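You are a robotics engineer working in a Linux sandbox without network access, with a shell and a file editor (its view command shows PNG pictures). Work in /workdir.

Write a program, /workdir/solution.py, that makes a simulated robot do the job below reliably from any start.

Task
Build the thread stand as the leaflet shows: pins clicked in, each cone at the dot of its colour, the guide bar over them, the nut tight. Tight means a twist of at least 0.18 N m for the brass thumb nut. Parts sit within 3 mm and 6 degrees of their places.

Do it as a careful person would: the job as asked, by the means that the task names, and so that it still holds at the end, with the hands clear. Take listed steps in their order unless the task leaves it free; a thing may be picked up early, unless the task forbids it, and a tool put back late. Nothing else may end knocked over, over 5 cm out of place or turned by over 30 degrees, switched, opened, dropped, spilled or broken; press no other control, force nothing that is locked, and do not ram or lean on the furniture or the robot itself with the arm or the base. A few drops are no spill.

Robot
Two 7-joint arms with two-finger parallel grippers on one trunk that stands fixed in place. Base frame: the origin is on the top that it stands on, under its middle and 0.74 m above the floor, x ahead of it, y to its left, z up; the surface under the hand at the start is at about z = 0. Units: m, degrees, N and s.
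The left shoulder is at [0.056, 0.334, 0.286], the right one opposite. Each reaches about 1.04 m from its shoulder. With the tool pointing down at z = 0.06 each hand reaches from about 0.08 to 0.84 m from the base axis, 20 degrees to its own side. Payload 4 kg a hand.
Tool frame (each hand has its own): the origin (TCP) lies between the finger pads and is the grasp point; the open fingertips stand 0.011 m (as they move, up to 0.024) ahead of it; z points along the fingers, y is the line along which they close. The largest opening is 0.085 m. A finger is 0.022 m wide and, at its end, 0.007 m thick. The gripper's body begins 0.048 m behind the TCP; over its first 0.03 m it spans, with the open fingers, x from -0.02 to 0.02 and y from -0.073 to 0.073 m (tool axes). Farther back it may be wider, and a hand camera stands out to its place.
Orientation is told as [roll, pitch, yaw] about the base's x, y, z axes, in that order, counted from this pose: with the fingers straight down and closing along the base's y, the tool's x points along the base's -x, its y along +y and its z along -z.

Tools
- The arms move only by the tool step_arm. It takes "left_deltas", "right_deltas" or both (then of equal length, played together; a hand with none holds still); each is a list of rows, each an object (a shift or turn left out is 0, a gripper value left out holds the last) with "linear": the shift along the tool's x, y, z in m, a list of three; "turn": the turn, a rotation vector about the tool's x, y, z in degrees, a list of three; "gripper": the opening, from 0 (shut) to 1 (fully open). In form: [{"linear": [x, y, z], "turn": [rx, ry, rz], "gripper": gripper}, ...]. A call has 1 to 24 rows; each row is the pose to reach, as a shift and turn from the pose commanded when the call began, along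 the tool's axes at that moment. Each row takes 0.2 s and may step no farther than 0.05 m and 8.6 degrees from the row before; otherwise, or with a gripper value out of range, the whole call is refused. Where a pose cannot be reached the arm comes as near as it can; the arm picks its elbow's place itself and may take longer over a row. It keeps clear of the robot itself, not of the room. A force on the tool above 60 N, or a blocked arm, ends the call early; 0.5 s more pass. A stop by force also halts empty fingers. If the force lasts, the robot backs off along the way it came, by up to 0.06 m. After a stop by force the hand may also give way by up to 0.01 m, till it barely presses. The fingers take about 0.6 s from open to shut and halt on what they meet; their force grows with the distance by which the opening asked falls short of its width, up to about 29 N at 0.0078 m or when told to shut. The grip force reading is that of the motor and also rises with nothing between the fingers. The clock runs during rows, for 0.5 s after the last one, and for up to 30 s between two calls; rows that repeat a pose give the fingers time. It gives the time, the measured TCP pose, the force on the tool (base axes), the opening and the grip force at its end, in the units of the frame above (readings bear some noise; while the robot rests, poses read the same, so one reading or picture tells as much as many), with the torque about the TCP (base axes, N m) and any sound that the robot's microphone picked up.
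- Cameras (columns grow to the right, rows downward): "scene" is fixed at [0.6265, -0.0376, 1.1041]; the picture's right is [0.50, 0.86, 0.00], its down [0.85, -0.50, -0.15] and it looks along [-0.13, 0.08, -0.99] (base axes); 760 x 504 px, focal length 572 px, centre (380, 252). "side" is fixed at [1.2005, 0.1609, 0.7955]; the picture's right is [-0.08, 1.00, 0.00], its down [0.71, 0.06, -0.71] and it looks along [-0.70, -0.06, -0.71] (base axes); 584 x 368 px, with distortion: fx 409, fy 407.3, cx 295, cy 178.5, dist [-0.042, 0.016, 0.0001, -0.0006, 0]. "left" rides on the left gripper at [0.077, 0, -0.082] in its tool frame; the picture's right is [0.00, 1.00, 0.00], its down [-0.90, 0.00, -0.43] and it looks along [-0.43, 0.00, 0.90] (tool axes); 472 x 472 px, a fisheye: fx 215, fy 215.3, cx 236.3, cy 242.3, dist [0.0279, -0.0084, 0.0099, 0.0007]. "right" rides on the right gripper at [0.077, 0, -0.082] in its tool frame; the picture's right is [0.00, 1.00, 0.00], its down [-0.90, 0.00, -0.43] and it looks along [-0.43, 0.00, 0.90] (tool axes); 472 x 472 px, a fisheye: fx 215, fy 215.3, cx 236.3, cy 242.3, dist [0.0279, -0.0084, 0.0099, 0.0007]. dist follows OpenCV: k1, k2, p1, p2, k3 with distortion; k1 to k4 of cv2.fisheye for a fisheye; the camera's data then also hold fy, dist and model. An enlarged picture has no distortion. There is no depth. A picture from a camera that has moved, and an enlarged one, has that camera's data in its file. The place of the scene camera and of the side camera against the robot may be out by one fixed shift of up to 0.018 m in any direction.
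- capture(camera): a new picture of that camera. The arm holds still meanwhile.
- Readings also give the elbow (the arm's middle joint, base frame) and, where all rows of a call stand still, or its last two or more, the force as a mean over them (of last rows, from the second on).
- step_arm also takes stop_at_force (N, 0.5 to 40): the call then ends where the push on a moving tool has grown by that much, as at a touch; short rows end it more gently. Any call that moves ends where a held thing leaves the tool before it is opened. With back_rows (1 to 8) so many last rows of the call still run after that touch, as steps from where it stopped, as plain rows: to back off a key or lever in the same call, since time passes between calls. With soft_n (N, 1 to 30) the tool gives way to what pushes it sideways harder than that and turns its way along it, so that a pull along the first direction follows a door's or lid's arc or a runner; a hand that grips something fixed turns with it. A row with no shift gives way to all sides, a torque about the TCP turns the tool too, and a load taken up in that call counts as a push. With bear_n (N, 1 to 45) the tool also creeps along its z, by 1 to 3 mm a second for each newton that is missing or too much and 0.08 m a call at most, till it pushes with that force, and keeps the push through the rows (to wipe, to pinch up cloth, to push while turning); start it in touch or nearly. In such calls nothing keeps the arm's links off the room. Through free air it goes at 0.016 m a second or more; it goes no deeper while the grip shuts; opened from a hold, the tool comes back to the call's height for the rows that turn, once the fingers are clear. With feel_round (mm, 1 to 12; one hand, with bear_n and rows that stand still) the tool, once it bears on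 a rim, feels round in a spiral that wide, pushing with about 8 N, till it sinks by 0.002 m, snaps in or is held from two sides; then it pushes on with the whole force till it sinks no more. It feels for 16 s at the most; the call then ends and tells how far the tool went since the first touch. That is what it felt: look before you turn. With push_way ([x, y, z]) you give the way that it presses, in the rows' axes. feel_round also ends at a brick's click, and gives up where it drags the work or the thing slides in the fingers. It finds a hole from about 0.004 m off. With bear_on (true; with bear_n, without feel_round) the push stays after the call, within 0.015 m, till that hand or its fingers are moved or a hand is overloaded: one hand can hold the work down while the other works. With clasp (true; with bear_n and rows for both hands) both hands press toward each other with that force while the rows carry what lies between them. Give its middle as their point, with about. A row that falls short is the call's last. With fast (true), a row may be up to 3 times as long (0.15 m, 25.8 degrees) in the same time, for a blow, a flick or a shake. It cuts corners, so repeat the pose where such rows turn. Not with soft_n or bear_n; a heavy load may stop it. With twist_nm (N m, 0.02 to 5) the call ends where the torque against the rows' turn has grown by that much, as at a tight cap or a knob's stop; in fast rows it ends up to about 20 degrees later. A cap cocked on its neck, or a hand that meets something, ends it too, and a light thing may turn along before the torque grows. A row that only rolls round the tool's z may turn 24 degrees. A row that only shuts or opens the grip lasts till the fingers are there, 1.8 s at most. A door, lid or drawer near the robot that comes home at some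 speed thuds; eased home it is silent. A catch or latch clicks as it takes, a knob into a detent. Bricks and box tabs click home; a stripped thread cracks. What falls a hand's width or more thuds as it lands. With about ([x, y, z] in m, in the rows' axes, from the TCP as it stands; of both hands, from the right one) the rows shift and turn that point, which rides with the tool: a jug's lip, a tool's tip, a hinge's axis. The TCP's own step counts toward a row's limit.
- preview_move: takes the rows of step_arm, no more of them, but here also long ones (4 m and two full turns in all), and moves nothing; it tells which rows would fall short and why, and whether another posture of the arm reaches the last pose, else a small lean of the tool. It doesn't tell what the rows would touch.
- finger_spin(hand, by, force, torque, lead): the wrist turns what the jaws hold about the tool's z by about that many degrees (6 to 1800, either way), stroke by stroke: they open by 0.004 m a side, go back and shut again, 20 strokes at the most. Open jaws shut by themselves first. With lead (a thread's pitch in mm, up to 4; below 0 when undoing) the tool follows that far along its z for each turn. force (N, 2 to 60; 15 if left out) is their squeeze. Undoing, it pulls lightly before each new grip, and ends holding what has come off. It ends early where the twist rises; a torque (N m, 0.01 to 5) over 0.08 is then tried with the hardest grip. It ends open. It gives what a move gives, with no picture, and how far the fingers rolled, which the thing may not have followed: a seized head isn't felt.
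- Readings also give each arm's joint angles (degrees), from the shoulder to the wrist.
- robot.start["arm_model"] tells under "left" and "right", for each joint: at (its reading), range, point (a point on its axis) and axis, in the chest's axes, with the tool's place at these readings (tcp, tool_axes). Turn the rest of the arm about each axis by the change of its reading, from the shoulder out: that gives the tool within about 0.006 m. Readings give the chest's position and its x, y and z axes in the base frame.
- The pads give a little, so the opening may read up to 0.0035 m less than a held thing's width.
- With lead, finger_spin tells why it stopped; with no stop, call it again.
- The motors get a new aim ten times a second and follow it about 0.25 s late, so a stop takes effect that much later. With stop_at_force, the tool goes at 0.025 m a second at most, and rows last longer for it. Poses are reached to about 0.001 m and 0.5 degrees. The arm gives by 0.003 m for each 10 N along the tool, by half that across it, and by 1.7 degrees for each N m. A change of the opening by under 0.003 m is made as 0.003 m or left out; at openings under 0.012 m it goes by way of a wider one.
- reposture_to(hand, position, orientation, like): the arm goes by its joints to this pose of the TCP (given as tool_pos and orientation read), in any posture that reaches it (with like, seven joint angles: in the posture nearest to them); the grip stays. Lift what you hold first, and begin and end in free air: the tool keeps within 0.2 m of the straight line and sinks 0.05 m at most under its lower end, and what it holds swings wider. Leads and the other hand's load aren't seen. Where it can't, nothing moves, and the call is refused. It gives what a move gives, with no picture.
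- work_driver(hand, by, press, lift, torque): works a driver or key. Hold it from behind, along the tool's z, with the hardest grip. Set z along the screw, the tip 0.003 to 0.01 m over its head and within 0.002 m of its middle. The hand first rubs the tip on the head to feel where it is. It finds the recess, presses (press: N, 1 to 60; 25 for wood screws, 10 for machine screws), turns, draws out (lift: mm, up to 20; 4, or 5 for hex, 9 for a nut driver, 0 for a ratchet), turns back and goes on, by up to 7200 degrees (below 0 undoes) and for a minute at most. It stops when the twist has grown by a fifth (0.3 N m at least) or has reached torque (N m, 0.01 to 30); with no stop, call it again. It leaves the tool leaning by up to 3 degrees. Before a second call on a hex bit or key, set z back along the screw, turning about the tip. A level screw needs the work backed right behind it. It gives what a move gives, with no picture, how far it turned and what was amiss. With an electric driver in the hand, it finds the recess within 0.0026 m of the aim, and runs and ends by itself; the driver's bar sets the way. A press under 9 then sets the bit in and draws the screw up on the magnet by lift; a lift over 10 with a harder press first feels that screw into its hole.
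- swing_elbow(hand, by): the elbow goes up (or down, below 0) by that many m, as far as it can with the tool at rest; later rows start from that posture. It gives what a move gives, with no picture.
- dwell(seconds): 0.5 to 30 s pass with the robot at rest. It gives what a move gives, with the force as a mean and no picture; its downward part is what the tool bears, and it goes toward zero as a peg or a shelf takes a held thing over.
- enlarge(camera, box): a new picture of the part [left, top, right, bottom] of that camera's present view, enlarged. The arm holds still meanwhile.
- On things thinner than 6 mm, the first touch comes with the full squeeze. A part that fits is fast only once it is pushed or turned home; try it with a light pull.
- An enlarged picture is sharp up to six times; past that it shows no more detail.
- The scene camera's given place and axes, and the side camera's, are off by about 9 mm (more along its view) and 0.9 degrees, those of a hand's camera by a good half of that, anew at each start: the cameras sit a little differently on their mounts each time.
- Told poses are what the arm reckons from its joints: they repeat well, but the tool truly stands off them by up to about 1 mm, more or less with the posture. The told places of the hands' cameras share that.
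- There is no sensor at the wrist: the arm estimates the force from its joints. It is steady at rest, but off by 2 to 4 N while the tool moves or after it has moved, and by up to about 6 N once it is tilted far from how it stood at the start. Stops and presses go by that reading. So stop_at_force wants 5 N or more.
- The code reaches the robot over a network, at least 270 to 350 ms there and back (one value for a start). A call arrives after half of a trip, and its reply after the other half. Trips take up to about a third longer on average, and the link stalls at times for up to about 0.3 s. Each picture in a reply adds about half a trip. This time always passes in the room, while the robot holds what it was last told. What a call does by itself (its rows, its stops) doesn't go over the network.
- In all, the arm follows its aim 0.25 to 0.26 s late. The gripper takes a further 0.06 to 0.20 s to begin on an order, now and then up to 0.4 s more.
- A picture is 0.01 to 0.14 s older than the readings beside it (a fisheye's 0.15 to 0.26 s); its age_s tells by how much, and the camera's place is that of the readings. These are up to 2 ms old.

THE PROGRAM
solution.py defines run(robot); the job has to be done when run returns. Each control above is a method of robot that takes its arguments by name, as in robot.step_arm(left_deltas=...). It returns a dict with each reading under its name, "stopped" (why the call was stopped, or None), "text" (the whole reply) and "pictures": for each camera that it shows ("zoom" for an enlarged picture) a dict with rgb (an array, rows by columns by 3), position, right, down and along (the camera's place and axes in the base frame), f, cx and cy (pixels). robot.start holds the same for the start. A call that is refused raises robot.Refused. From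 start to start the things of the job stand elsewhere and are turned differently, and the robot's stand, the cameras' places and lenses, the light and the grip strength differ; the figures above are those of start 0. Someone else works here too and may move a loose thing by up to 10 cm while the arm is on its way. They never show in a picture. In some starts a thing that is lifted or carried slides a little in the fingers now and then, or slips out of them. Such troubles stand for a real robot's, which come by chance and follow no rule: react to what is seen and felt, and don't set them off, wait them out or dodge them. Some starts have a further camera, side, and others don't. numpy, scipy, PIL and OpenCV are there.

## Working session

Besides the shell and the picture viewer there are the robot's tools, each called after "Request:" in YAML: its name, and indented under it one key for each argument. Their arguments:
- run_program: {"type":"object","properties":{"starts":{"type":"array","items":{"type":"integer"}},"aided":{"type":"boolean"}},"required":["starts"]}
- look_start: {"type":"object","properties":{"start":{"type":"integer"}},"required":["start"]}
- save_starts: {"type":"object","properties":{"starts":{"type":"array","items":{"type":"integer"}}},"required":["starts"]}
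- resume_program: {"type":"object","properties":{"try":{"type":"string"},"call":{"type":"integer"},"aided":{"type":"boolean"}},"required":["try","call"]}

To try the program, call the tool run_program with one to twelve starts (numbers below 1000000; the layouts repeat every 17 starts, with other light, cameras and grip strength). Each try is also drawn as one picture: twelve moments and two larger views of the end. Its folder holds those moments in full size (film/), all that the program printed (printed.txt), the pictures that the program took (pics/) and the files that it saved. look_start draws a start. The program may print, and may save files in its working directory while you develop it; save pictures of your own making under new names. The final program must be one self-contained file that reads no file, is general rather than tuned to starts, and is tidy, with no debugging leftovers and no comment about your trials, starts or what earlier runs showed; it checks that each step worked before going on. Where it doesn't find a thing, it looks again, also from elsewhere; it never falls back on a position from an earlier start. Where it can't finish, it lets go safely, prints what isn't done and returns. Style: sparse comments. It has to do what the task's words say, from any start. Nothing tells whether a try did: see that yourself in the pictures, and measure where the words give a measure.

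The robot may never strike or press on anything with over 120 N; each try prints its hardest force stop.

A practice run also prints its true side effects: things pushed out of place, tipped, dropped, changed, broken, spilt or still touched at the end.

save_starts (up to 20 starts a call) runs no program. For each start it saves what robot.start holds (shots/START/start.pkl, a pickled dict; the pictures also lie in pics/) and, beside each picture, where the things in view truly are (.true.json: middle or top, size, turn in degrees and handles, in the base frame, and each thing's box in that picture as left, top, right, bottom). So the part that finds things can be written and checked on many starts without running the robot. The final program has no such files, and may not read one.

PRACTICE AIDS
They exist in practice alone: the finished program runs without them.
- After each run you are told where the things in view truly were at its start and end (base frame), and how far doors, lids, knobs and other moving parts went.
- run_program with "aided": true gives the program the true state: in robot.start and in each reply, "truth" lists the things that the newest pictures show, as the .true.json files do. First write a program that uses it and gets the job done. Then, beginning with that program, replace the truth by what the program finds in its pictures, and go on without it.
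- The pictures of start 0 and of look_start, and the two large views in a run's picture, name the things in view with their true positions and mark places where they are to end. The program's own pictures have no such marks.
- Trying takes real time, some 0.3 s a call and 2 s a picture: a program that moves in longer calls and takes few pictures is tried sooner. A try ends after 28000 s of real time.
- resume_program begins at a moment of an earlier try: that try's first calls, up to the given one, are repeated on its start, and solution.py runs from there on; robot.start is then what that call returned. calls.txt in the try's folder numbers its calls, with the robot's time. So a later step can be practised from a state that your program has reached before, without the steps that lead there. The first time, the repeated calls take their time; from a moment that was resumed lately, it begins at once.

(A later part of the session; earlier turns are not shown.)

```bash
cd /workdir && cat src/e_cell.py && cat tmp/c2.py && cat dev/st.py
```

```text
KIT = {BASE: 1, BAR: 1, CONE: 4, HOLDER: 3, BLOCK: 1, NUT: 1}
BASE_MARKS = np.array([*HOLES, *DOTS, SOCKET])
SCENE_TILES = ((0.45, 0.12), (0.25, -0.1), (0.68, 0.34), (0.25, 0.25), (0.6, -0.1), (0.55, 0.5), (0.8, 0.1))
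SWEEP = ((0.45, 0.15), (0.25, 0.25), (0.45, 0.4), (0.7, 0.5), (0.7, 0.25), (0.55, -0.05), (0.3, -0.2), (0.2, 0.0))


class Cell:
    """The robot and what is known of the table."""

    def __init__(self, robot):
        self.robot, self.reply = robot, robot.start
        self.scene = View(robot.start["pictures"]["scene"])
        self.things, self.ground, self.fence, self.rest = [], [], None, None
        self.berth, self.clearing = 0.06, (np.zeros(2), -9.0)
        self.heard = ""
        self.dot_votes, self.mirages = [], []
        self.arms = [Arm(self, hand) for hand in HANDS]

    def call(self, name, **arguments):
        try:
            reply = getattr(self.robot, name)(**arguments)
        except self.robot.Refused as refusal:
            raise Trouble(f"{name} was refused: {refusal}") from None
        if "left_tool_pos" in reply:
            self.reply = reply
            self.heard += "".join(line for line in reply["text"].splitlines() if line.startswith("heard"))
        return reply

    def enlarge(self, camera, wide, pixels, pad):
        size = np.array(wide.rgb.shape[1::-1])
        low, high = pixels.min(0) - pad, pixels.max(0) + pad
        half = np.minimum(size * max(((high - low) / size).max(), 1 / 6), size) / 2
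        middle = np.clip((low + high) / 2, half, size - half)
        box = np.r_[middle - half, middle + half].round().astype(int).tolist()
        return self.call("enlarge", camera=camera, box=box)["pictures"]["zoom"]

    def all(self, part):
        return [thing for thing in self.things if thing.part is part]

    @property
    def base(self):
        return self.all(BASE)[0]

    def others(self, thing):
        return [other for other in self.things if other is not thing and not other.lost]

    def note_ground(self):
        self.ground = [thing.middle[:2] for thing in self.things]
        self.ground += [mark[:2] for base in self.all(BASE) for mark in base.pose(BASE_MARKS)]
        self.fence = ConvexHull(self.ground, qhull_options="QJ").equations if len(self.ground) > 3 else None

    def beyond(self, points):
        """How far points lie outside the ground that the kit was found on."""
        return (points[..., :2] @ self.fence[:, :2].T + self.fence[:, 2]).max(-1)

    def unknown_distance(self, points):
        """Outside that ground and the clearing round a stray part, things as tall as the leaflet may stand."""
        if self.fence is None:
            return points[..., 2] - 0.27
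        centre, radius = self.clearing
        outside = np.minimum(self.beyond(points), np.linalg.norm(points[..., :2] - centre, axis=-1) - radius)
        return np.maximum(points[..., 2] - 0.27, 0.87 * (0.06 + 0.55 * points[..., 2] - outside))

    def room(self, thing, points):
        """The room that a thing would have to spare at these points."""
        gaps = [other.distance(points) for other in self.others(thing)] + [0.07 - 4 * self.beyond(points)]
        return np.min(gaps + [np.linalg.norm(points - self.rest, axis=-1) - 0.07], 0)

    def free_places(self, thing, tilt):
        """Poses for a thing on the emptiest parts of the table, and the room that each has."""
        low, high = np.min(self.ground, 0), np.max(self.ground, 0)
        spots = np.array(list(itertools.product(*(np.arange(a, b, 0.03) for a, b in zip(low, high)), [0.015])))
        places = [thing.part.resting(spot, 0, tilt).spun(yaw, spot)
                  for spot in spots[np.argsort(-self.room(thing, spots))[:40]] for yaw in range(0, 360, 30)]
        return places, self.room(thing, np.array([place(thing.part.balls[::3, :3]) for place in places])).min(1)

    def lift_hands(self):
        rises = {arm: arm.pose.R.T @ UP * max(0, 0.42 - arm.pose.p[2]) for arm in self.arms}
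        self.call("step_arm", **{f"{arm.hand}_deltas": [{"linear": (rise * k / 10).tolist()} for k in range(1, 11)]
                                 for arm, rise in rises.items()})
        for arm in self.arms:
            arm.track()
            arm.park()

    def make_way(self, arm):
        for other in self.arms:
            if other is not arm:
                other.park()

    def overlook(self, centre, distance, arms):
        """Takes a camera to a new place above a point; gives its arm, or None where none gets there."""
        options = []
        for arm, turn, lean in itertools.product(arms, range(30, 360, 50), (22, 0, -12)):
            pose = arm.aim(centre, distance, arm.bearing(centre) + turn, lean)
            margin, (shift, swing) = arm.margin(pose), pose.gap(arm.pose)
            if margin > 5 and arm.clearance([pose], FULL_OPEN)[0] > 0.03 and (shift > 0.15 or swing > 60):
                options.append((min(margin, 25) + 20 * arm.calibrated + lean / 3, arm, pose))
        for _, arm, pose in sorted(options, key=lambda option: -option[0])[:3]:
            with suppress(Trouble):
                self.make_way(arm)
                arm.travel(pose, None if arm.held else FULL_OPEN)
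                return arm
        return None

    def hand_views(self, places=SWEEP, radii=(0.22,)):
        """Views of these places, each with the middle and radius of what it covers."""
        for x, y, *_ in places:
            centre = np.r_[x, y, 0.03]
            arm = self.overlook(centre, 0.46, [arm for arm in self.arms if arm.held] or self.arms)
            for radius in radii if arm else ():
                yield arm.look(centre, radius), centre, 1.2 * radius

    def scene_views(self):
        for arm in self.arms:
            if not arm.held:
                arm.park()
        scene = self.scene
        for x, y in SCENE_TILES:
            centre = np.r_[x, y, 0.03]
            picture = self.enlarge("scene", scene, scene.project([centre]), 0.24 / scene.pixel(centre))
            yield View(picture, np.r_[(scene.told.inv() * scene.camera).p, 0, 0, 0]), centre, 0.36

    def flats(self, part):
        """The things on which a part may have come to rest."""
        return [] if part in (BASE, BLOCK) else self.all(BASE) + self.all(BLOCK)

    def level(self, part, points):
        """The height of the top under each point."""
        levels = np.zeros(points.shape[:-1])
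        for flat in self.flats(part):
            *_, top = flat.part.boxes[0]
            over = flat.distance(points * [1, 1, 0] + UP * top / 2) < -2 * MM
            levels = np.where(over, top, levels)
        return levels

    def settle(self, view, part, pose):
        """The pose, along the line of sight, in which a part rests on what is under it."""
        if pose.upended:
            return self.settle(view, part, pose * OVER) * OVER
        mark = part.middle if pose.lying else part.middle * [1, 1, 0] + UP * part.top
        seen = place = pose(mark)
        sight = (view.camera.p - seen) / (view.camera.p - seen)[2]
        for _ in range(2):
            if pose.lying:
                poses = [part.resting(place, 0, tilt).spun(heading(pose.R[:, 2]), place)
                         for tilt in part.tilts[-1] + np.arange(-30, 31, 2)]
                points = np.array([p(part.keel) for p in poses])
                rises = (self.level(part, points) - points[..., 2]).max(1)
                rest = min((p.raised(rise) for p, rise in zip(poses, rises)), key=lambda p: p(mark)[2])
            else:
                level = self.level(part, place)
                if part is BAR and (view.tool is None or abs(pose.p[2] - REST_TOP) < abs(pose.p[2] - level)):
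                    level = REST_TOP
                rest = part.resting(place, level).spun(pose.yaw, place)
            place = seen + sight * (rest(mark) - seen)[2]
        return rest.moved(place - rest(mark))

    def match(self, view, part, guess, radius, swing, others, rough=False, most=4):
        """Parts of a kind that rest about as guessed, the best first; rough allows for a camera that is out."""
        depth = (0.01 if part.radius > 0.05 else 3 * MM) if rough else MM
        slack = [5 * MM, 5 * MM, depth, rough, rough, 3 if part.period else 0]
        fits, guess = [], guess * OVER if guess.upended else guess
        for fit in view.candidates(part, guess, radius, swing, most) + [Fit(guess)]:
            pose = self.settle(view, part, fit.pose)
            if not pose.lying:
                shapes = [CAPS.get(part, part)] + [part] * (part in CAPS and not rough)
                reach = (4 if part.radius > 0.05 else 1.5) * MM
                fit = max((view.fit(shape, pose, slack, reach, others) for shape in shapes), key=lambda f: f.support)
                if part is NUT and view.tool:
                    fit = max(fit, view.fit(part, pose * OVER, slack, 2 * reach, others), key=lambda f: f.support)
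            elif part in CAPS:
                ridge = pose(line((-8, 0, 0), (-8, 0, part.top / MM))[:, :3])
                shifts = scatter(pose, [0, MM, 5 * MM, 0, 0, 0], [0.5 * MM] * 6)
                pose = view.best_of(part, shifts, [0, MM, 2 * MM, 1, 0, 0], others, 3).pose
                fit = Fit(pose, fit.support, view.free(ridge, Thing(part, pose), others).mean() ** 3)
            else:
                fit = view.fit_fallen(part, pose, others)
            if rough and part in (BLOCK, BAR) and 0.4 < fit.support < 0.8:
                poses = scatter(fit.pose, [6 * MM, 4 * MM, 0.016, 0, 0, 1], [MM, MM, 4 * MM, 1, 1, 0.5])
                fit = max(fit, view.best_of(part, poses, slack, others, 2), key=lambda f: f.support)
            if part is BAR and view.tool and 0.3 < fit.support < 0.8:
                tilted = view.fit_fallen(part, fit.pose, others)
                fit = tilted if tilted.support > fit.support + 0.1 else fit
            if fit.seen > 0.25 and fit.support > 0.62 and looks_right(view, part, fit.pose):
                fit.colour = cone_colour(view, fit.pose) if part is CONE and not pose.lying else None
                if part is not BAR or fit.pose.tilt < 4:
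                    fit.pose = self.settle(view, part, fit.pose)
                if not self.taken(view, Thing(part, fit.pose), others):
                    fits.append(fit)
        return sorted(fits, key=lambda fit: -fit.support)

    def taken(self, view, thing, known):
        """Whether a known thing is in that place or, for a standing rod, anywhere behind its cap."""
        part, cap = thing.part, thing.pose([0, 0, thing.part.top])
        behind = np.linspace(cap, view.onto_table(cap), 40 if part in CAPS and not thing.pose.lying else 0)
        rivals = [t for t in known if t not in self.flats(part) and not t.stands_in(part)]
        return any(rival.distance(thing.middle) < 0.008 or (rival.distance(behind) < 2 * MM).any() for rival in rivals)

    def spot(self, view, part, centre, radius, known, tilt=0):
        """Parts of a kind in a wide view, other than the known things."""
        found = []
        guess = part.resting(centre, REST_TOP if part is BAR else 0, tilt)
        for fit in self.match(view, part, guess, radius, 180, known, True, 20 if part in CAPS else 12):
            thing = Thing(part, fit.pose, colour=fit.colour)
            whole = not part.period or view.shows(thing.points).all()
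            doubtful = (tilt or part in CAPS) and not (view.tool and amid_wood(view, thing, known))
            if fit.good(0.62 if tilt else 0.72, 0.35) and whole and not doubtful and not self.taken(view, thing, found):
                found.append(thing)
        return found

    @property
    def lacking(self):
        return {part: count - len(self.all(part)) for part, count in KIT.items() if len(self.all(part)) < count}

    def survey(self, views):
        """Goes through the views until the kit is complete."""
        for view, centre, radius in views:
            for part, count in self.lacking.items():
                found = self.spot(view, part, centre, radius, self.things)[:count]
                self.things += found
                if found and part is BLOCK:
                    self.things += [Thing(PIN, Pose(seat), found[0]) for seat in PIN_SEATS]
                    self.things += [Thing(MAST, Pose(MAST_SEAT), found[0])]
                    self.orient(view, found[0])
            self.note_ground()
            if not self.lacking:
                return

    def orient(self, view, block):
        """Tells the two ends of the block apart by what stands in it."""
        def support(pose):
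            block.put(pose)
            riders = [thing for thing in self.things if thing.parent is block]
            slack = [2 * MM, 2 * MM, MM, 0.5, 0.5, 0]
            fits = [view.best_of(t.part, shiftings(t.pose, 4, 0), slack, self.others(t), 2) for t in riders]
            return sum(fit.support * fit.seen for fit in fits)

        block.put(max([block.pose, block.pose * upright([0, 0, 0], 180)], key=support))

    def finds(self, view, centre, radius, thing, nests):
        """Where a view shows a thing: in one of its nests, or standing or lying in the open."""
        part, others = thing.part, self.others(thing)
        for nest in nests if view.tool else ():
            poses = leanings(part, nest.pose) if part in CAPS else shiftings(nest.pose, 2, 3)
            fit = view.best_of(CAPS.get(part, part), poses, [0.5 * MM] * 3 + [0.2] * 3, others, 3)
            if fit.good(0.75, 0.35) and (part not in CAPS or looks_right(view, part, fit.pose)):
                yield nest
        for tilt in part.tilts if view.tool else (0,):
            yield from self.spot(view, part, centre, radius, others, tilt)

    def seek(self, thing, nests=()):
        """Finds a thing that is no longer where it was; places that misled twice are passed over."""
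        if not thing.lost and (thing.pose.lying or thing.part in CAPS):
            self.mirages.append(thing.middle)
        nearby = self.hand_views([thing.middle] * 2, (0.08, 0.19) if thing.part in CAPS else (0.19,))
        for view, centre, radius in itertools.chain(nearby, self.scene_views(), self.hand_views()):
            finds = self.finds(view, centre, radius, thing, nests)
            for found in sorted(finds, key=lambda t: (t.parent is None, np.linalg.norm((t.middle - centre)[:2]))):
                misled = sum(np.linalg.norm(found.middle - mirage) < 0.02 for mirage in self.mirages)
                if found.colour in (thing.colour, None) and misled < 2 and self.beyond(found.middle) < 0.25:
                    thing.put(found.pose, found.parent)
                    if thing.part is BLOCK:
                        self.orient(view, thing)
                    return
        self.mirages = []
        raise Trouble(f"the {thing} is nowhere to be seen")

    def refind(self, arm, thing, support=0.0):
        """Finds a loose thing close to where it was, from where the hand is."""
        view = arm.look(thing.points, 0.03)
        fits = self.match(view, thing.part, thing.pose, 0.03, 18 if thing.pose.lying else 8, self.others(thing))
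        if not fits or fits[0].support < support:
            return False
        thing.put(fits[0].pose)
        thing.colour = fits[0].colour or thing.colour
        if thing.part in CAPS and not thing.pose.lying:
            self.plumb(view, thing)
        return True

    def plumb(self, view, rod):
        """A standing rod is found by its cap; its flanks tell whether it stands free or sticks in a hole."""
        part, cap = rod.part, rod.pose([0, 0, rod.part.top])
        sight = (view.camera.p - cap) / (view.camera.p - cap)[2]
        groups = [[rod.pose]]
        bores = [(flat.pose(mouth), depth) for flat in self.flats(part) for mouth, depth in BORES[flat.part]]
        for mouth, depth in bores:
            tops = [cap + sight * (mouth[2] + part.top - sink - cap[2]) for sink in np.arange(2 * MM, depth, MM)]
            poses = [Pose(top, tipping(top - mouth) @ rod.pose.R) * Pose(-UP * part.top) for top in tops]
            groups.append([pose for pose in poses if pose.tilt < 20])
        fits = [view.best_of(part, poses, [0.5 * MM] * 3 + [0.5] * 3, self.others(rod), 3) for poses in groups if poses]
        best = max(fits, key=lambda fit: fit.support)
        if best.good(0.5, 0.3):
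            rod.put(best.pose)

    def calibrate(self, arm):
        """Finds how the hand's camera truly sits, from views of the base."""
        base, first = self.base, self.base.pose
        centre = base.pose([0, 0.014, PLATE_TOP])
        outward = centre[:2] - arm.kin.shoulder[:2]
        spot = arm.kin.shoulder[:2] + unit(outward) * np.clip(np.linalg.norm(outward), 0.36, 0.58)
        bearing = arm.bearing(spot)
        poses = [tool_pose([*spot, 0.29], bearing + turn) for turn in (180, 290)]
        poses += [tool_pose([*spot, 0.185], bearing + turn) for turn in (300, 180, 60)]
        poses += [tool_pose([*spot, 0.29], bearing + 70)]
        poses += [arm.aim(centre + rot(UP, bearing) @ [along, 0, 0], 0.33, bearing + turn, 22)
                  for along, turn in ((-0.06, 110), (0.07, 150))]
        sights = []
        for pose in poses:
            lifted = [pose.raised(rise) for rise in (0, 0.04, 0.08, 0.14)]
            lifted = [pose for pose in lifted if arm.margin(pose) > 4 and arm.clearance([pose], FULL_OPEN)[0] > 0.03]
            if not lifted:
                continue
            arm.travel(lifted[0], FULL_OPEN)
            view = arm.look(base.pose(BASE_MARKS), 0.02 if sights else 0.045)
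            fits = self.match(view, BASE, base.pose, 0.045, 6, self.others(base), True, 2)
            if fits and fits[0].good():
                fit = view.fit(BASE, fits[0].seen_at, [0.01] * 3 + [2] * 3, 1.5 * MM, self.others(base))
                sights.append((view, view.project(fit.pose(BASE_MARKS))))
                base.put(upright([*fit.pose.p[:2], 0], fit.pose.yaw))
                if view.free(fit.pose(DOTS), Thing(BASE, fit.pose), self.others(base)).all():
                    self.dot_votes.append(dot_colours(view, fit.pose))
        if len(sights) < 5:
            self.seek(base)
            raise Trouble("too few views of the base")

        def misses(x):
            marks = upright(x[6:9], math.degrees(x[9]))(BASE_MARKS)
            slips = x[10:].reshape(-1, 6)
            rows = [(lens(view.picture, view.told.nudged(x[:6] + slip).inv()(marks)) - pixels).ravel() / 0.1
                    for (view, pixels), slip in zip(sights, slips)]
            return np.concatenate([*rows, (slips / ([0.2 * MM] * 3 + [0.0005] * 3)).ravel(), x[:6] / 0.01, [x[8] / MM]])

        guess = np.r_[arm.correction, base.pose.p, math.radians(base.pose.yaw), np.zeros(6 * len(sights))]
        x = least_squares(misses, guess, x_scale=1e-3).x
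        if abs(x[10:].reshape(-1, 6)[:, :3]).max() > 1.2 * MM:
            raise Trouble("the views of the base disagree")
        base.put(upright(x[6:9], math.degrees(x[9])))
        if not any(other.calibrated for other in self.arms):
            shift = np.r_[(base.pose.p - first.p)[:2], 0]
            self.scene.camera = self.scene.camera.moved(shift)
            for thing in self.others(base):
                if thing.parent is None:
                    thing.put(thing.pose.moved(shift))
            self.note_ground()
        arm.correction, arm.calibrated, self.berth = x[:6], True, 0.035
exec(open('/workdir/tmp/c1.py').read().split('for n in')[0])
os.chdir('/workdir/tmp'); ims = []; fields = []
vs = [View(load(f'/workdir/runs/045_start82/pics/{n}_zoom.png'), corr) for n in (243, 245, 260, 376)]
for v in vs:
    v.tool = Pose([0,0,0]); c = np.array([0.28, 0.23, 0.03])
    p = CONE.resting(c, 0.02, 96.6).spun(95, c); mid = p * Pose(CONE.middle)
    poses = scatter(mid, [8*MM, 10*MM, 14*MM, 12, 20, 0], [4*MM, 1.5*MM, 2*MM, 3, 5, 1])
    f = v.best_of(CONE, [q * Pose(-CONE.middle) for q in poses], [5*MM, 3*MM, 4*MM, 3, 5, 0], others, 6)
    print(round(float(f.support), 2), (f.pose(CONE.middle) / MM).round(), round(f.pose.tilt), round(heading(f.pose.R[:, 2])))
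    CALLS[0] = 0; show(v, [(CONE, f.pose)], 'c', others); u = v.project(c[None] + [0, 0, .014])[0].astype(int)
    crop = lambda im: cv2.resize(cv2.copyMakeBorder(im, 90, 90, 90, 90, 0)[u[1]:u[1]+180, u[0]:u[0]+180], (260, 260), interpolation=cv2.INTER_CUBIC)
    ims.append(crop(cv2.imread('v000_c.jpg'))); fields.append(crop(np.repeat((patch_field(CONE, v.rgb, 0.001)[..., :1] * 255).astype(np.uint8), 3, 2)))
cv2.imwrite('m.jpg', np.vstack([np.hstack(ims), np.hstack(fields)]))
# offline: exec this, then job = state('026_start6', 42)
import os, sys, pickle
_cwd = os.getcwd(); os.makedirs('/workdir/tmp/wd', exist_ok=True); os.chdir('/workdir/tmp/wd')
import glob
for _f in sorted(glob.glob('/workdir/src/[a-z]_*.py')) + ['/workdir/dev/debug.py']: exec(open(_f).read())
os.chdir(_cwd)
class _R:
    class Refused(Exception): pass
def state(run, call): return load_state(f'/workdir/runs/{run}/state{call:04d}.pkl', _R())
def plot(cell, extra=(), name='/workdir/tmp/plot.png'):
    im = np.full((900, 1000, 3), 255, np.uint8); P = lambda p: (int((0.6 - p[1]) * 900), int((0.95 - p[0]) * 900))
    g = np.array([[x, y, 0] for x in np.arange(0, 0.95, 0.005) for y in np.arange(-0.5, 0.6, 0.005)])
    for p in g[cell.beyond(g) < 0]: cv2.circle(im, P(p), 2, (225, 235, 225), -1)
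    for t in cell.things:
        for p in t.points: cv2.circle(im, P(p), 1, (0, 0, 255) if t.pose.lying else (0, 0, 0), -1)
    for p in extra: cv2.circle(im, P(p), 2, (255, 0, 0), -1)
    cv2.imwrite(name, im)
import re
def load(f):
    d=json.load(open(f[:-4]+'.json')); d['rgb']=cv2.imread(f)[...,::-1].copy(); return d
_d=open('/workdir/dev/data.py').read(); exec(_d[_d.index('def run_views'):])
def states(run): return sorted(int(f[-8:-4]) for f in glob.glob(f'/workdir/runs/{run}/state*.pkl'))
def spied(part_name):
    pass
```

```bash
cd /workdir && sed -n 1,360p src/f_job.py
```

```text
class Way:
    """How a part is handled, in mm: where the TCP holds it, its width there, how deep it enters, and where
    along it the pads take it when it lies on its side. Holds come in groups that differ by a spin only."""

    def __init__(self, part, grip, width, entry, sides=(), spins=(range(0, 360, 20),)):
        self.part, self.grip, self.width, self.entry = part, np.array(grip) * MM, width * MM, entry * MM
        self.opening = self.width + 22 * MM
        self.standing = [(1.2 * abs(lean), [self.top_hold(spin, lean) for spin in group])
                         for lean in (0, -12, 12, -25, 25, -35, 35) for group in spins]
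        self.lying = [(8 * rank + abs(lean - 65), [self.side_hold(z * MM, spin, sign * lean)])
                      for rank, z in enumerate(sides) for lean in range(45, 140, 10)
                      for spin, sign in ((180, 1), (0, -1))]
        self.lying += [(cost, [OVER * hold]) for cost, (hold,) in self.lying if part is NUT]
        self.handy = self.side_hold(sides[0] * MM, 180, 55) if sides else None

    def corners(self, hold):
        return hold([[x, 0, fingertip(self.width)] for x in (-11 * MM, 11 * MM)])

    def top_hold(self, spin, lean):
        """The pads stay above the part's foot."""
        hold = tool_pose(self.grip, spin, lean)
        return hold * Pose([0, 0, min(0, self.corners(hold)[:, 2].min() - 1.7 * MM) / math.cos(math.radians(lean))])

    def side_hold(self, z, spin, lean):
        """The pads reach a little beyond the part's axis."""
        hold = tool_pose([0, 0, 0], spin, lean)
        hold = hold.moved([0.35 * self.width, 0, z] - max(self.corners(hold), key=lambda corner: corner[0]))
        return hold.raised(max(0, 1.7 * MM - self.corners(hold)[:, 2].min()))

    def holds(self, lying):
        """Groups of holds, each with its cost, in which only the pads touch the part."""
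        balls = hand_balls(self.width + 10 * MM)
        room = balls[:, 3] + 4 * MM * (balls[:, 2] < -0.04)
        return [(cost, group) for cost, group in (self.lying if lying else self.standing)
                if (self.part.distance(group[0](balls[:, :3])) > room).all()]


WAYS = {way.part: way for way in (
    Way(PIN, (0, 0, 68), 10, 14, (65, 48)),
    Way(HOLDER, (0, 0, 38), 36, 76, (36, 24)),
    Way(CONE, (0, 0, 80), 46, 70.5, (74, 55, 36)),
    Way(MAST, (0, 0, 208), 14, 28, (125, 165, 85), (range(0, 360, 90),)),
    Way(BAR, (0, -8, 22), 24, 20, (), ((90,), (270,))),
    Way(NUT, (0, 0, 26), 27.6, 10, (12,)))}
PLAY = {PIN: 3, MAST: 1.4}  # degrees by which it can lean in its seat
HOVER = 0.08
STEM = np.array([(0, 12, 10), (0, -72, 10)]) * MM
PECKS = np.array([(0, 0), (0, 0), (0, 0), (1, 0), (-1, 0), (0, 1), (0, -1), (1.8, 0), (-1.8, 0)]) * MM
TIGHT = 0.18


class Step:
    """A part and its seat on a host; the offset is in the host's frame."""

    def __init__(self, base, thing, host, offset, colour=None):
        self.thing, self.host, self.offset, self.base, self.colour = thing, host, np.array(offset), base, colour
        self.way = WAYS[thing.part]
        self.origin = Thing(thing.part, thing.local, thing.parent)
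        self.rejected, self.fumbles = [], 0

    @property
    def seat(self):
        return upright(self.host.pose(self.offset), self.base.pose.yaw)

    @property
    def mouth(self):
        return upright(self.host.pose(self.offset + UP * self.way.entry), self.base.pose.yaw)

    @property
    def nests(self):
        """Where the part may have dropped into place: its seat, or the hole that it came from."""
        seat = Thing(self.thing.part, self.base.pose.inv() * self.seat, self.base)
        return [seat, self.origin] if self.origin.parent else [seat]

    @property
    def seated(self):
        return self.thing.parent is self.base

    def squared(self, pose):
        """The yaw nearest to a pose's in which the part fits its seat."""
        period = self.thing.part.period
        return pose.yaw - wrap(pose.yaw - self.seat.yaw, period) if period else pose.yaw

    def __str__(self):
        return f"{self.colour} cone" if self.colour else self.thing.part.name


class Job:
    def __init__(self, robot):
        self.cell = Cell(robot)
        self.arm = self.cell.arms[0]
        self.steps, self.done = [], []

    @property
    def clicked(self):
        return "snap" in self.cell.heard

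    def favour(self, arm):
        return 25 * arm.calibrated + 10 * (arm is self.arm)

    def seatings(self, arm, step, hold):
        """The tool's poses with the part in its seat, and their merits."""
        poses = [step.seat * upright([0, 0, 0], spin) * hold for spin in range(0, 360, step.thing.part.period or 20)]
        merits = arm.merits(poses, step.way.opening, step.way.entry + 0.045, [step.thing])
        return poses, merits - 999 * (step.thing.part is NUT and hold.tilt < 172)

    def landings(self, arm, step, hold, tilt=0):
        """The tool's poses with the part on a free spot of the table, and their merits.
        A part is laid down only so that it can be taken again and stood up."""
        places, room = self.cell.free_places(step.thing, tilt)
        merits = np.where(room > 0.015, 400 * np.minimum(room, 0.06), -999)
        for grasp in [hold] + [step.way.handy] * bool(tilt):
            merits += arm.merits([place * grasp for place in places], step.way.opening, HOVER, [step.thing])
        return [place * hold for place in places], merits

    def takings(self, step):
        """The ways to take a part, each with its merit; a lying pin or an upended nut is the same when spun."""
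        thing = step.thing
        spin = 30 if thing.pose.upended else 180 if thing.part is PIN and thing.pose.lying else 360
        poses = [thing.pose.spun(turn, thing.middle) for turn in range(0, 360, spin)]
        for arm, pose, (cost, holds) in itertools.product(self.cell.arms, poses, step.way.holds(thing.pose.lying)):
            merits = arm.merits([pose * hold for hold in holds], step.way.opening, HOVER, [thing])
            if merits.max() > 0:
                yield merits.max() - cost + self.favour(arm), arm, pose, holds[merits.argmax()]

    def plan(self, step):
        """The arm and its pose on the part that suit both the taking and the setting, if there are any."""
        thing = step.thing
        for radius in (0, 0.04, 0.09):
            self.cell.clearing = thing.middle[:2], radius
            options = list(self.takings(step))
            for setting in (self.seatings, *(partial(self.landings, tilt=tilt) for tilt in thing.part.tilts)):
                merits = [take + setting(arm, step, hold)[1].max() for take, arm, _, hold in options]
                if max(merits, default=0) > 0:
                    _, arm, pose, hold = options[np.argmax(merits)]
                    thing.put(pose, thing.parent)
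                    return arm, hold
        return None, None

    def shoves(self, thing, way):
        """Strokes of the shut fingers that push a part this way to where it has more room, each with its merit."""
        points, lengths = thing.points, np.arange(0, 0.165, 0.01)
        room = self.cell.room(thing, points + way * lengths[:, None, None]).min(1)
        unhindered = np.minimum.accumulate(room) > min(room[0], 0) - 2 * MM
        gains = unhindered * (np.minimum(room, 0.025) - room[0] - 0.03 * lengths)
        if gains.max() <= 0:
            return
        worth = 1000 * gains.max() + 40 * abs(way @ thing.pose.R[:, 2])
        tail = thing.middle + way * ((points - thing.middle) @ way).min()
        tail[2] = points[:, 2].min() + 3.5 * MM + fingertip(0)
        sides = [*itertools.product((0, 180), range(-9, 10, 3)), *itertools.product((90, 270), range(-12, 13, 3))]
        for arm, (spin, aside), lead in itertools.product(self.cell.arms, sides, (0.02, 0.04)):
            start = tool_pose(tail - way * lead + np.cross(UP, way) * aside * MM, heading(way) + spin)
            stroke = [start.moved(way * along) for along in np.linspace(0, lengths[gains.argmax()] + lead - 0.01, 7)]
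            merit = min(*arm.merits([start], 0, HOVER), *arm.merits(stroke, 0, HOVER, [thing]))
            if merit > 0:
                yield merit + worth + self.favour(arm) - abs(aside) / 10, arm, start, stroke[-1]

    def shove(self, thing):
        """Pushes a part that is hemmed in, along its length where that will do."""
        ways = [rot(UP, heading(thing.pose.R[:, 2]) + turn)[:, 0] for turn in range(0, 360, 15)]
        options = [stroke for way in ways if thing.parent is None for stroke in self.shoves(thing, way)]
        if not options:
            thing.put(thing.pose, lost=True)
            raise Trouble(f"the {thing} is out of reach")
        _, arm, start, end = max(options, key=lambda option: option[0])
        self.ready(arm)
        arm.travel(start.raised(HOVER), 0)
        if arm.creep(start, 4 * MM, 7):
            arm.creep(end, 3 * MM)
            arm.slide(arm.commanded.toward(start, 0.1))
        thing.put(thing.pose.moved((arm.pose.p - start.p) * [1, 1, 0]), lost=True)
        self.withdraw()

    def ready(self, arm):
        self.cell.make_way(arm)
        self.arm = arm
        arm.unwind()
        if not arm.calibrated:
            self.cell.calibrate(arm)

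    def choose_cone(self, step):
        loose = [cone for cone in self.cell.all(CONE) if cone.parent is None and cone not in step.rejected]
        if not loose:
            step.rejected = []
            raise Trouble(f"no {step} is to be seen")
        step.thing = max(loose, key=lambda cone: (cone.colour == step.colour, cone is step.thing))

    def sight(self, thing):
        """Finds the thing from above it; False if it had to be sought elsewhere."""
        arm, cell, block = self.arm, self.cell, thing.parent
        found = cell.refind(arm, block or thing, 0.78 if block else 0)
        if block:
            poses = leanings(thing.part, upright(thing.pose.p, block.pose.yaw))
            view = arm.look(thing.points, 0.08 * thing.part.top + 0.005)
            fit = view.best_of(thing.part, poses, [2 * MM, 2 * MM, 0.5 * MM, 1, 1, 1], cell.others(thing), 3)
            if fit.good(0.6, 0.2):
                thing.put(fit.pose, block)
                return True
            if found:
                thing.put(thing.pose, lost=True)
                raise Trouble(f"the {thing} is not in the block")
        if not found:
            arm.shunned.append(arm.pose)
            cell.seek(block or thing)
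        return found

    def hover(self, step):
        """Takes the open hand over the part and finds it there; gives the hold."""
        for _ in range(7):
            if step.colour:
                self.choose_cone(step)
            thing = step.thing
            if thing.lost:
                self.cell.seek(thing)
            arm, hold = self.plan(step)
            if not arm:
                self.shove(thing)
                continue
            self.ready(arm)
            expected = thing.pose
            arm.travel((expected * hold).raised(HOVER), step.way.opening)
            if self.sight(thing):
                if thing.colour != step.colour:
                    step.rejected.append(thing)
                elif apart(thing.part, expected, thing.pose) < 0.015:
                    return hold
        raise Trouble(f"the {step} could not be made out")

    def fetch(self, step):
        hold = self.hover(step)
        arm, thing, way = self.arm, step.thing, step.way
        lying, grasp = thing.pose.lying, thing.pose * hold
        arm.reach(grasp.moved((UP if lying else thing.pose.R[:, 2]) * (HOVER - 0.015)))
        if not arm.creep(grasp, 5 * MM):
            raise Trouble(f"the hand met something on its way down to the {thing}")
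        if not lying:
            slack = [MM, MM, 0.4 * MM, 0.5, 0.5, 1]
            fit = arm.look(thing.points).fit(thing.part, thing.pose, slack, 2 * MM, self.cell.others(thing))
            if not fit.good(0.3, 0.1):
                raise Trouble(f"the {thing} is not between the fingers")
            if fit.good(0.5, 0.1):
                thing.put(fit.pose, thing.parent)
        arm.grip(0)
        if abs(arm.opening + MM - way.width) > max(5 * MM, lying * way.width / 4):
            raise Trouble(f"the fingers did not close on the {thing}")
        thing.put(thing.pose, arm)
        thing.local.p[1] -= thing.local(way.grip * [1, 1, 0.5])[1]
        if lying:
            thing.local = hold.inv()
        arm.held, arm.width = thing, arm.opening
        self.lift()
        if lying:
            self.gauge()

    def lift(self):
        """Draws the held part straight up until it is clear."""
        arm = self.arm
        poses = [arm.commanded.raised(rise) for rise in np.arange(0.03, 0.125, 0.01)]
        clear = [pose for pose in poses if min(t.distance((pose * arm.held.local)(arm.held.part.balls[:, :3])).min()
                                               for t in self.cell.others(arm.held)) > 0.008]
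        if not arm.slide((clear or poses)[0], 0.01):
            raise Trouble(f"the {arm.held} was not lifted")

    def gauge(self):
        """Measures how the part sits in the hand; gives how far it has slid or swung."""
        arm, thing = self.arm, self.arm.held
        points = thing.pose(STEM) if thing.part is BAR else thing.points
        view = arm.look(np.vstack([points, points - thing.pose.R[:, 2] * min(0.03, thing.part.top / 2)]), 0.015)
        slack = [MM, MM, MM, 1.5, 1.5, 1 if thing.part.period else 0]
        fit = view.fit(thing.part, view.tool * thing.local, slack, 2 * MM)
        pads = Pose([0, 0, 0.015], rot((0, 1, 0), math.degrees(math.atan2(-thing.local.R[0, 2], -thing.local.R[2, 2]))))
        before, after = view.tool * pads, pads.inv() * thing.local
        for swing, coarse in ((21, 1), (66, 2)):
            shifts = [np.array([x, 0, z]) * MM for x in range(-6, 7, coarse) for z in range(-12, 43, coarse)]
            turns = [rot((0, 1, 0), angle) for angle in np.arange(-swing, swing + 1, 1.5 * coarse)]
            poses = [before * Pose(shift, turn) * after for turn in turns for shift in shifts]
            slid = view.best_of(thing.part, [before * after] + poses, slack)
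            fit = slid if slid.seen > 0.2 and slid.support > fit.support + 0.08 else fit
            if fit.good(0.65, 0.2):
                break
        if not fit.good(0.5, 0.2):
            raise Trouble(f"the {thing} can't be made out in the hand")
        was, thing.local = thing.local, view.tool.inv() * fit.pose
        return apart(thing.part, was, thing.local)

    def put_down(self, step):
        """Stands the held part on a free spot of the table, or else lays it there."""
        arm, thing = self.arm, self.arm.held
        for _ in range(3):
            for tilt in thing.part.tilts:
                poses, merits = self.landings(arm, step, thing.local.inv(), tilt)
                if merits.max() > 0:
                    break
            else:
                raise Trouble(f"there is no room to put the {thing} down")
            place = poses[merits.argmax()] * thing.local
            arm.travel(poses[merits.argmax()].raised(0.045))
            with suppress(Trouble):
                if self.gauge() < 0.02:
                    break
        goal = place * thing.local.inv()
        arm.reach(goal.raised(0.03))
        self.set_free(goal.raised(-2 * MM))

    def set_free(self, goal):
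        """Lowers the held part until it touches, and lets go."""
        arm, thing = self.arm, self.arm.held
        if arm.creep(goal.raised(8 * MM), 4 * MM, 8):
            arm.creep(goal, MM, 6)
        thing.put(thing.pose)
        arm.held = None
        arm.grip(WAYS[thing.part].opening)
        self.withdraw()

    def vantage(self, step):
        """A pose beside the seat from which the camera sees it."""
        arm, thing, cell = self.arm, step.thing, self.cell
        goals, merits = self.seatings(arm, step, thing.local.inv())
        marks = np.vstack([cell.base.pose(BASE.edges[::5, :3]), step.mouth(circle(0, 0, 1, 6)[::3, :3])])
        weights = np.r_[BASE.edges[::5, 7] / BASE.edges[::5, 7].sum(), np.full(10, 0.1)]
        fixed = [other for other in cell.others(thing) if other is not cell.base]
        options = []
        for i in np.argsort(-merits)[:8]:
            back, side = rot(UP, split(goals[i])[0])[:, :2].T
            size = min(thing.part.radius, 0.03) + 0.008
            for shift in (back * size, side * (size + 0.01), -side * (size + 0.01), -back * 0.08):
                pose = goals[i].moved(step.mouth.p - step.seat.p + shift).raised(0.04)
                if merits[i] > 0 and arm.margin(pose) > 3 and arm.clearance([pose])[0] > 0.008:
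                    blocking = fixed + [Thing(thing.part, pose * thing.local)]
                    seen = arm.preview(pose).free(marks, cell.base, blocking) @ weights
                    options.append((merits[i] + 25 * seen - 100 * np.linalg.norm(shift), pose))
        if not options:
            raise Trouble(f"the seat of the {thing} is out of reach")
        return max(options, key=lambda option: option[0])[1]

    def fit_base(self):
        cell, base = self.cell, self.cell.base
        view = self.arm.look(base.pose(BASE_MARKS), 0.03)
        return view.fit(BASE, base.pose, [3 * MM, 3 * MM, 0.7 * MM, 0, 0, 1], 3 * MM, cell.others(base))

    def survey_base(self):
        """Measures the base from where the hand is; False if it is missing from its place."""
        fit = self.fit_base()
        if fit.seen > 0.2 and fit.support < 0.7 and self.cell.refind(self.arm, self.cell.base):
            fit = self.fit_base()
        if fit.good(0.6, 0.1):
            self.cell.base.put(fit.pose)
        return fit.seen < 0.2 or fit.support >= 0.6

    def survey_host(self, step):
        """Measures how the pin or mast that takes the part leans."""
        arm, cell, base, host = self.arm, self.cell, self.cell.base, step.host
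        if host is not base:
            part = STUD if step.thing.part is NUT else host.part
            view = arm.look(step.mouth([[0, 0, 0], [0, 0, -0.02]]), 0.015)
            poses = leanings(host.part, host.pose, PLAY[host.part])
            fit = view.best_of(part, poses, [0.1 * MM, 0.1 * MM, 0, 0.5, 0.5, 0], cell.others(host), 3)
```

```bash
cd /workdir && sed -n 361,700p src/f_job.py
```

```text
            if fit.good(0.55, 0.15):
                host.put(fit.pose, base)

    def bring(self, step):
        """Carries the part to beside its seat and measures both."""
        for _ in range(5):
            expected = step.mouth.p
            self.arm.travel(self.vantage(step))
            slid = self.gauge()
            if not self.survey_base():
                self.cell.seek(self.cell.base)
            elif np.linalg.norm(step.mouth.p - expected) < 0.01 and slid < 0.015:
                return self.survey_host(step)
        raise Trouble("the base could not be made out")

    def line_up(self, step):
        """Takes the part to just over its seat; gives the tool's pose with the part at the mouth."""
        arm, thing = self.arm, step.thing
        goal = upright(step.mouth.p, step.squared(thing.pose)) * thing.local.inv()
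        if arm.pose.gap(goal)[0] > 0.02:
            arm.reach(goal.raised(max(0.018, arm.pose.p[2] - goal.p[2] - 0.01)))
        if not arm.creep(goal.raised(8 * MM), 5 * MM):
            raise Trouble(f"the {thing} met something over its seat")
        return goal

    def enter(self, step):
        """Lowers the part until it is in its seat, trying round about where it meets the rim."""
        arm, thing = self.arm, step.thing

        def depth():
            return step.mouth.p[2] - thing.pose.p[2]

        goal = self.line_up(step)
        for count, peck in enumerate(PECKS):
            if count == 2:
                arm.reach(arm.commanded.raised(0.01))
                self.gauge()
                goal = self.line_up(step)
            pose = goal.moved(rot(UP, split(goal)[0]) @ [*peck, 0])
            if arm.creep(pose.raised(3 * MM), 3 * MM, 9):
                arm.creep(pose.raised(-4.5 * MM), 1.3 * MM, 9)
            if depth() > 2.3 * MM:
                break
            arm.slide(arm.commanded.raised(4 * MM))
        else:
            arm.creep(goal.raised(MM), 2 * MM, 9)
            arm.bear(8, 3, feel_round=4)
            if depth() < 2.3 * MM:
                raise Trouble(f"the {thing} did not go in")
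        if thing.part is NUT:
            return
        short = 5.5 * MM if thing.part is PIN else 2 * MM
        for attempt in range(3):
            arm.creep(arm.commanded.moved(step.seat.p - step.mouth.p + UP * (depth() - 1.5 * MM)), 4 * MM)
            if depth() < step.way.entry - short and (attempt or thing.part is BAR) and not self.clicked:
                arm.bear(10, 3, feel_round=3)
            if depth() > step.way.entry - short or self.clicked:
                return
        raise Trouble(f"the {thing} jammed")

    def seat_part(self, step):
        """Takes the part to its seat, starts it there and lets go."""
        for regrasps in (2, 1, 0):
            if not self.arm.held:
                self.fetch(step)
            if not regrasps or self.seatings(self.arm, step, step.thing.local.inv())[1].max() > 0:
                break
            self.put_down(step)
        arm, thing = self.arm, step.thing
        self.cell.heard = ""
        self.bring(step)
        self.enter(step)
        if not self.clicked:
            fit = self.fit_base()
            if fit.seen > 0.2 and fit.support < 0.3:
                raise Trouble("the base has moved")
        for sway in (0, MM):
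            if thing.part is PIN and not self.clicked:
                arm.bear(18, sway=sway)
        place = step.seat.p
        if thing.part is PIN:
            arm.slide(arm.commanded.moved((place - thing.pose(step.way.grip)) * [1, 1, 0]))
        if thing.part is NUT:
            arm.act("finger_spin", by=900, lead=1.0, torque=0.25)
            place[2] = thing.pose.p[2]
        thing.put(upright(place, step.squared(thing.pose)), self.cell.base)
        arm.held = None
        arm.grip(step.way.opening)
        self.withdraw()

    def withdraw(self):
        arm = self.arm
        rises = [rise for rise in (HOVER, 0.06, 0.045) if arm.margin(arm.pose.raised(rise)) > 2]
        arm.reach(arm.pose.raised((rises or [0.03])[0]))

    def click(self, step):
        """Presses a pin on its top with the shut fingers until it clicks."""
        arm, top = self.arm, step.thing.pose([0, 0, PIN.top])
        poses = [tool_pose(top, spin, lean) * Pose([0, 0, -fingertip(0)])
                 for lean in (0, -12, 12, -25, 25) for spin in range(0, 360, 20)]
        costs = [2 * abs(split(pose)[1]) + pose.gap(arm.pose)[1] / 20 for pose in poses]
        pose = poses[np.argmax(arm.merits(poses, 0, 0.03, [step.thing]) - costs)]
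        arm.travel(pose.raised(0.025), 0)
        arm.creep(pose.raised(-9 * MM), 2 * MM, 8)
        if abs(arm.pose.p[2] - pose.p[2]) > 7 * MM:
            raise Trouble("the pin is not in its hole")
        for force, sway in ((28, 0), (28, 2 * MM), (38, 2 * MM), (45, 3 * MM)):
            if not self.clicked:
                arm.bear(force, sway=sway)
        arm.reach(pose.raised(0.03))
        arm.grip(step.way.opening)
        arm.reach(pose.raised(0.05))
        self.inspect(step)
        if not self.clicked:
            raise Trouble("the pin does not click in")

    def over_nut(self, step, height):
        """The tool's pose for the nut at a height over its seat, with room for the wrist to turn."""
        bearing = self.arm.bearing(step.seat.p)
        yaw = bearing + np.clip((split(self.arm.pose)[0] - bearing) % 360, 60, 320)
        return tool_pose(step.seat.p + step.way.grip + UP * height, yaw)

    def twist(self, step):
        """Turns the snug nut a little farther; gives the twist that it held."""
        arm = self.arm
        arm.grip(step.way.opening)
        arm.reach(self.over_nut(step, 0))
        arm.grip(0)
        if abs(arm.opening - step.way.width) > 0.005:
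            raise Trouble("the nut is not on the stud")
        arm.play([arm.commanded * upright([0, 0, 0], turn) for turn in (1, 2, 3, 4, 5, 6, 6)])
        loaded = arm.reading("ft_torque")[2]
        arm.grip(step.way.opening)
        return loaded - arm.reading("ft_torque")[2]

    def run_down(self, step):
        """Spins the nut until the twist rises."""
        arm = self.arm
        for _ in range(5):
            if arm.act("finger_spin", by=900, lead=1.0, torque=0.25)["stopped"]:
                return
            height = max(arm.pose.p[2] - step.way.grip[2] - step.seat.p[2], 1.5 * MM)
            arm.reach(tool_pose(step.seat.raised(height)(step.way.grip), split(arm.pose)[0]))
        raise Trouble("the nut does not run down")

    def tighten(self, step):
        """The twist reads roughly, so it has to be far over the mark once, or over it several times."""
        arm, twists = self.arm, []
        pose = self.over_nut(step, max(step.thing.pose.p[2] - step.seat.p[2], 1.5 * MM))
        arm.travel(pose.raised(0.04), step.way.opening)
        if not arm.creep(pose, 5 * MM):
            raise Trouble("the hand met something on its way down to the nut")
        for _ in range(25):
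            if not twists or twists[-1] < 0.4 * TIGHT:
                self.run_down(step)
            twists.append(self.twist(step))
            if twists[-1] >= 1.5 * TIGHT or sum(twist > 1.1 * TIGHT for twist in twists) >= 5:
                break
        else:
            raise Trouble("the nut does not get tight")
        step.thing.put(step.seat, self.cell.base)
        self.withdraw()
        self.inspect(step)
        if step.thing.pose.p[2] - step.seat.p[2] > 3 * MM:
            raise Trouble("the nut is stuck above the bar")

    def nudge(self, way, place, direction, beyond):
        """Pushes the nut with one pad until it stands so far beyond a place, and eases off."""
        arm = self.arm
        poses = [tool_pose(place + way.grip, heading(direction) + turn) for turn in (90, 270)]
        pose = max(poses, key=lambda pose: min(arm.margin(pose), 25) - pose.gap(arm.pose)[1] / 30)
        arm.travel(pose.raised(0.04), way.opening)
        arm.reach(pose, 0.01)
        room = (arm.opening - way.width) / 2
        arm.slide(pose.moved(direction * (room + beyond)), MM)
        arm.slide(pose.moved(direction * (room - 2 * MM)), 0.3 * MM)
        arm.reach(pose)

    def straighten(self, bar, nut):
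        """The bar's weight tips the mast in its socket; rocking it back moves its foot so that it stands upright."""
        for allowed in np.linspace(1.75, 3, 6) * MM:
            self.survey_base()
            self.inspect(bar)
            true = self.cell.base.pose * Pose(SOCKET + UP * (SHOULDER - WAYS[MAST].entry))
            aside, back, _ = true.inv()(bar.thing.pose(BAR.middle / 2)) - BAR.middle / 2
            if math.hypot(aside, back) < allowed:
                return
            if allowed >= 3 * MM:
                raise Trouble("the mast still leans")
            with suppress(Trouble):
                if abs(aside) > max(1.8 * MM, abs(back)):
                    place = bar.thing.pose([0, 0, BAR.top])[:2] - true.R[:2, 0] * aside
                    self.nudge(nut.way, np.r_[place, nut.seat.p[2]], -np.sign(aside) * true.R[:, 0], 0)
                else:
                    self.nudge(nut.way, true([0, 0, BAR.top]), true.R[:, 1], 3.7 * MM)
            self.withdraw()

    def seen_in_seat(self, step):
        thing = step.thing
        view = self.arm.look(thing.points, 0.02)
        if thing.part is BAR:
            poses = scatter(thing.pose, [3 * MM, 3 * MM, 0, 3, 0, 6], [MM, MM, MM, 1.5, 1, 0.75])
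            slack = [MM, MM, MM, 2, 2, 1]
        elif thing.part is NUT:
            poses, slack = shiftings(thing.pose, 3, 6), [MM, MM, MM, 1, 1, 0]
        elif thing.part in PLAY:
            poses, slack = leanings(thing.part, step.seat, PLAY[thing.part]), [0.2 * MM, 0.2 * MM, 0, 0.5, 0.5, 0.5]
        else:
            poses, slack = shiftings(thing.pose, 0, 6), [0.3 * MM, 0.3 * MM, 2 * MM, 0.5, 0.5, 0.5]
        fit = view.best_of(thing.part, poses, slack, self.cell.others(thing), 3)
        if not fit.good(0.55, 0.2) or abs(fit.pose.p[2] - step.seat.p[2]) > (12 if thing.part is NUT else 6) * MM:
            return False
        if thing.part not in (HOLDER, CONE):
            thing.put(fit.pose, self.cell.base)
        return True

    def inspect(self, step):
        """Checks by pictures, from several sides if need be, that the part is in its seat."""
        arm, cell, thing = self.arm, self.cell, step.thing
        for attempt in range(3):
            if attempt and cell.overlook(thing.pose([0, 0, thing.part.top]), 0.24, [arm]) and not self.survey_base():
                cell.seek(cell.base)
            elif self.seen_in_seat(step):
                return
        thing.put(thing.pose, lost=True)
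        raise Trouble(f"the {thing} is not in its seat")

    def fit_part(self, step):
        thing = step.thing
        if thing.lost:
            self.cell.seek(thing, step.nests)
        if thing.part is PIN and step.seated and not self.clicked:
            thing.put(thing.pose)
        if not step.seated:
            self.seat_part(step)
        self.inspect(step)
        if thing.part is PIN and not self.clicked:
            self.click(step)
        if thing.part is NUT:
            self.tighten(step)

    def recover(self, step):
        """Gets the hand clear; a part that will not go in is put down to be taken afresh."""
        arm = self.arm
        arm.shunned.append(arm.pose)
        if not arm.held:
            arm.grip(max(arm.opening, step.way.opening))
        if arm.pose.p[2] < 0.4:
            self.withdraw()
        if arm.held:
            step.fumbles += 1
            if step.fumbles % 2 == 0:
                self.put_down(step)

    def mount(self, step):
        self.cell.mirages, self.cell.heard = [], ""
        for arm in self.cell.arms:
            arm.shunned = []
        if step.colour:
            self.choose_cone(step)
        for attempt in range(8):
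            try:
                if attempt:
                    self.recover(step)
                return self.fit_part(step)
            except Trouble as trouble:
                print(f"Trouble with the {step}: {trouble}.")
        raise Trouble(f"the {step} could not be fitted")

    def find_kit(self):
        """The cameras agree only after calibration, which needs the places of the base and the tall mast."""
        cell = self.cell
        for views in (cell.scene_views(), cell.hand_views(), cell.hand_views(SWEEP[::-1])):
            cell.things = []
            cell.survey(views)
            if cell.all(BASE) and cell.all(BLOCK):
                break
        else:
            raise Trouble("the base or the pin block can't be found")
        for arm in cell.arms * 2:
            with suppress(Trouble):
                self.ready(arm)
                break
        if cell.lacking:
            cell.survey(itertools.chain(cell.hand_views(), cell.scene_views(), cell.hand_views(SWEEP[::-1])))
        missing = [part.name for part in cell.lacking if len(cell.all(part)) < len(HOLES)]
        if missing:
            raise Trouble("not found: " + ", ".join(missing))
        cell.rest = cell.all(BAR)[0].middle

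    def prepare(self):
        """Finds the kit, reads the dots and lists the steps in the leaflet's order."""
        cell = self.cell
        cell.lift_hands()
        self.find_kit()
        readings = [dots for dots in cell.dot_votes if len(set(dots) - {"black"}) == len(DOTS)]
        if not readings:
            raise Trouble("the dots on the base can't be read")
        base, pins, mast = cell.base, cell.all(PIN), cell.all(MAST)[0]
        dots = max(readings, key=readings.count)
        step = partial(Step, base)
        self.steps = [
            *(step(pin, base, hole - UP * WAYS[PIN].entry) for pin, hole in zip(pins, HOLES)),
            *(step(holder, pin, UP * WAYS[PIN].entry) for holder, pin in zip(cell.all(HOLDER), pins)),
            *(step(cone, base, hole + UP * 5.5 * MM, dot) for cone, dot, hole in zip(cell.all(CONE), dots, HOLES)),
            step(mast, base, SOCKET - UP * WAYS[MAST].entry),
            step(cell.all(BAR)[0], mast, UP * SHOULDER),
            step(cell.all(NUT)[0], mast, UP * (SHOULDER + BAR.top))]

    def build(self):
        if not self.steps:
            self.prepare()
        while self.steps:
            self.mount(self.steps[0])
            self.done.append(self.steps.pop(0))
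        self.straighten(*self.done[-2:])

    def leave(self):
        """Puts down what is held and takes the hands clear."""
        arm = self.arm
        with suppress(Trouble):
            if arm.held:
                self.put_down(self.steps[0])
        with suppress(Trouble):
            if arm.held:
                self.set_free(arm.pose.raised(-arm.held.points[:, 2].min()))
            arm.grip(max(arm.opening, 0.05))
        for arm in self.cell.arms:
            with suppress(Trouble):
                arm.park()


def run(robot):
    job = Job(robot)
    try:
        job.build()
    except Exception as trouble:
        print(f"Not finished: {trouble}.")
        print("Not done:", ", ".join(map(str, job.steps)) or ("setting the mast upright" if job.done else "all steps"))
    job.leave()
```

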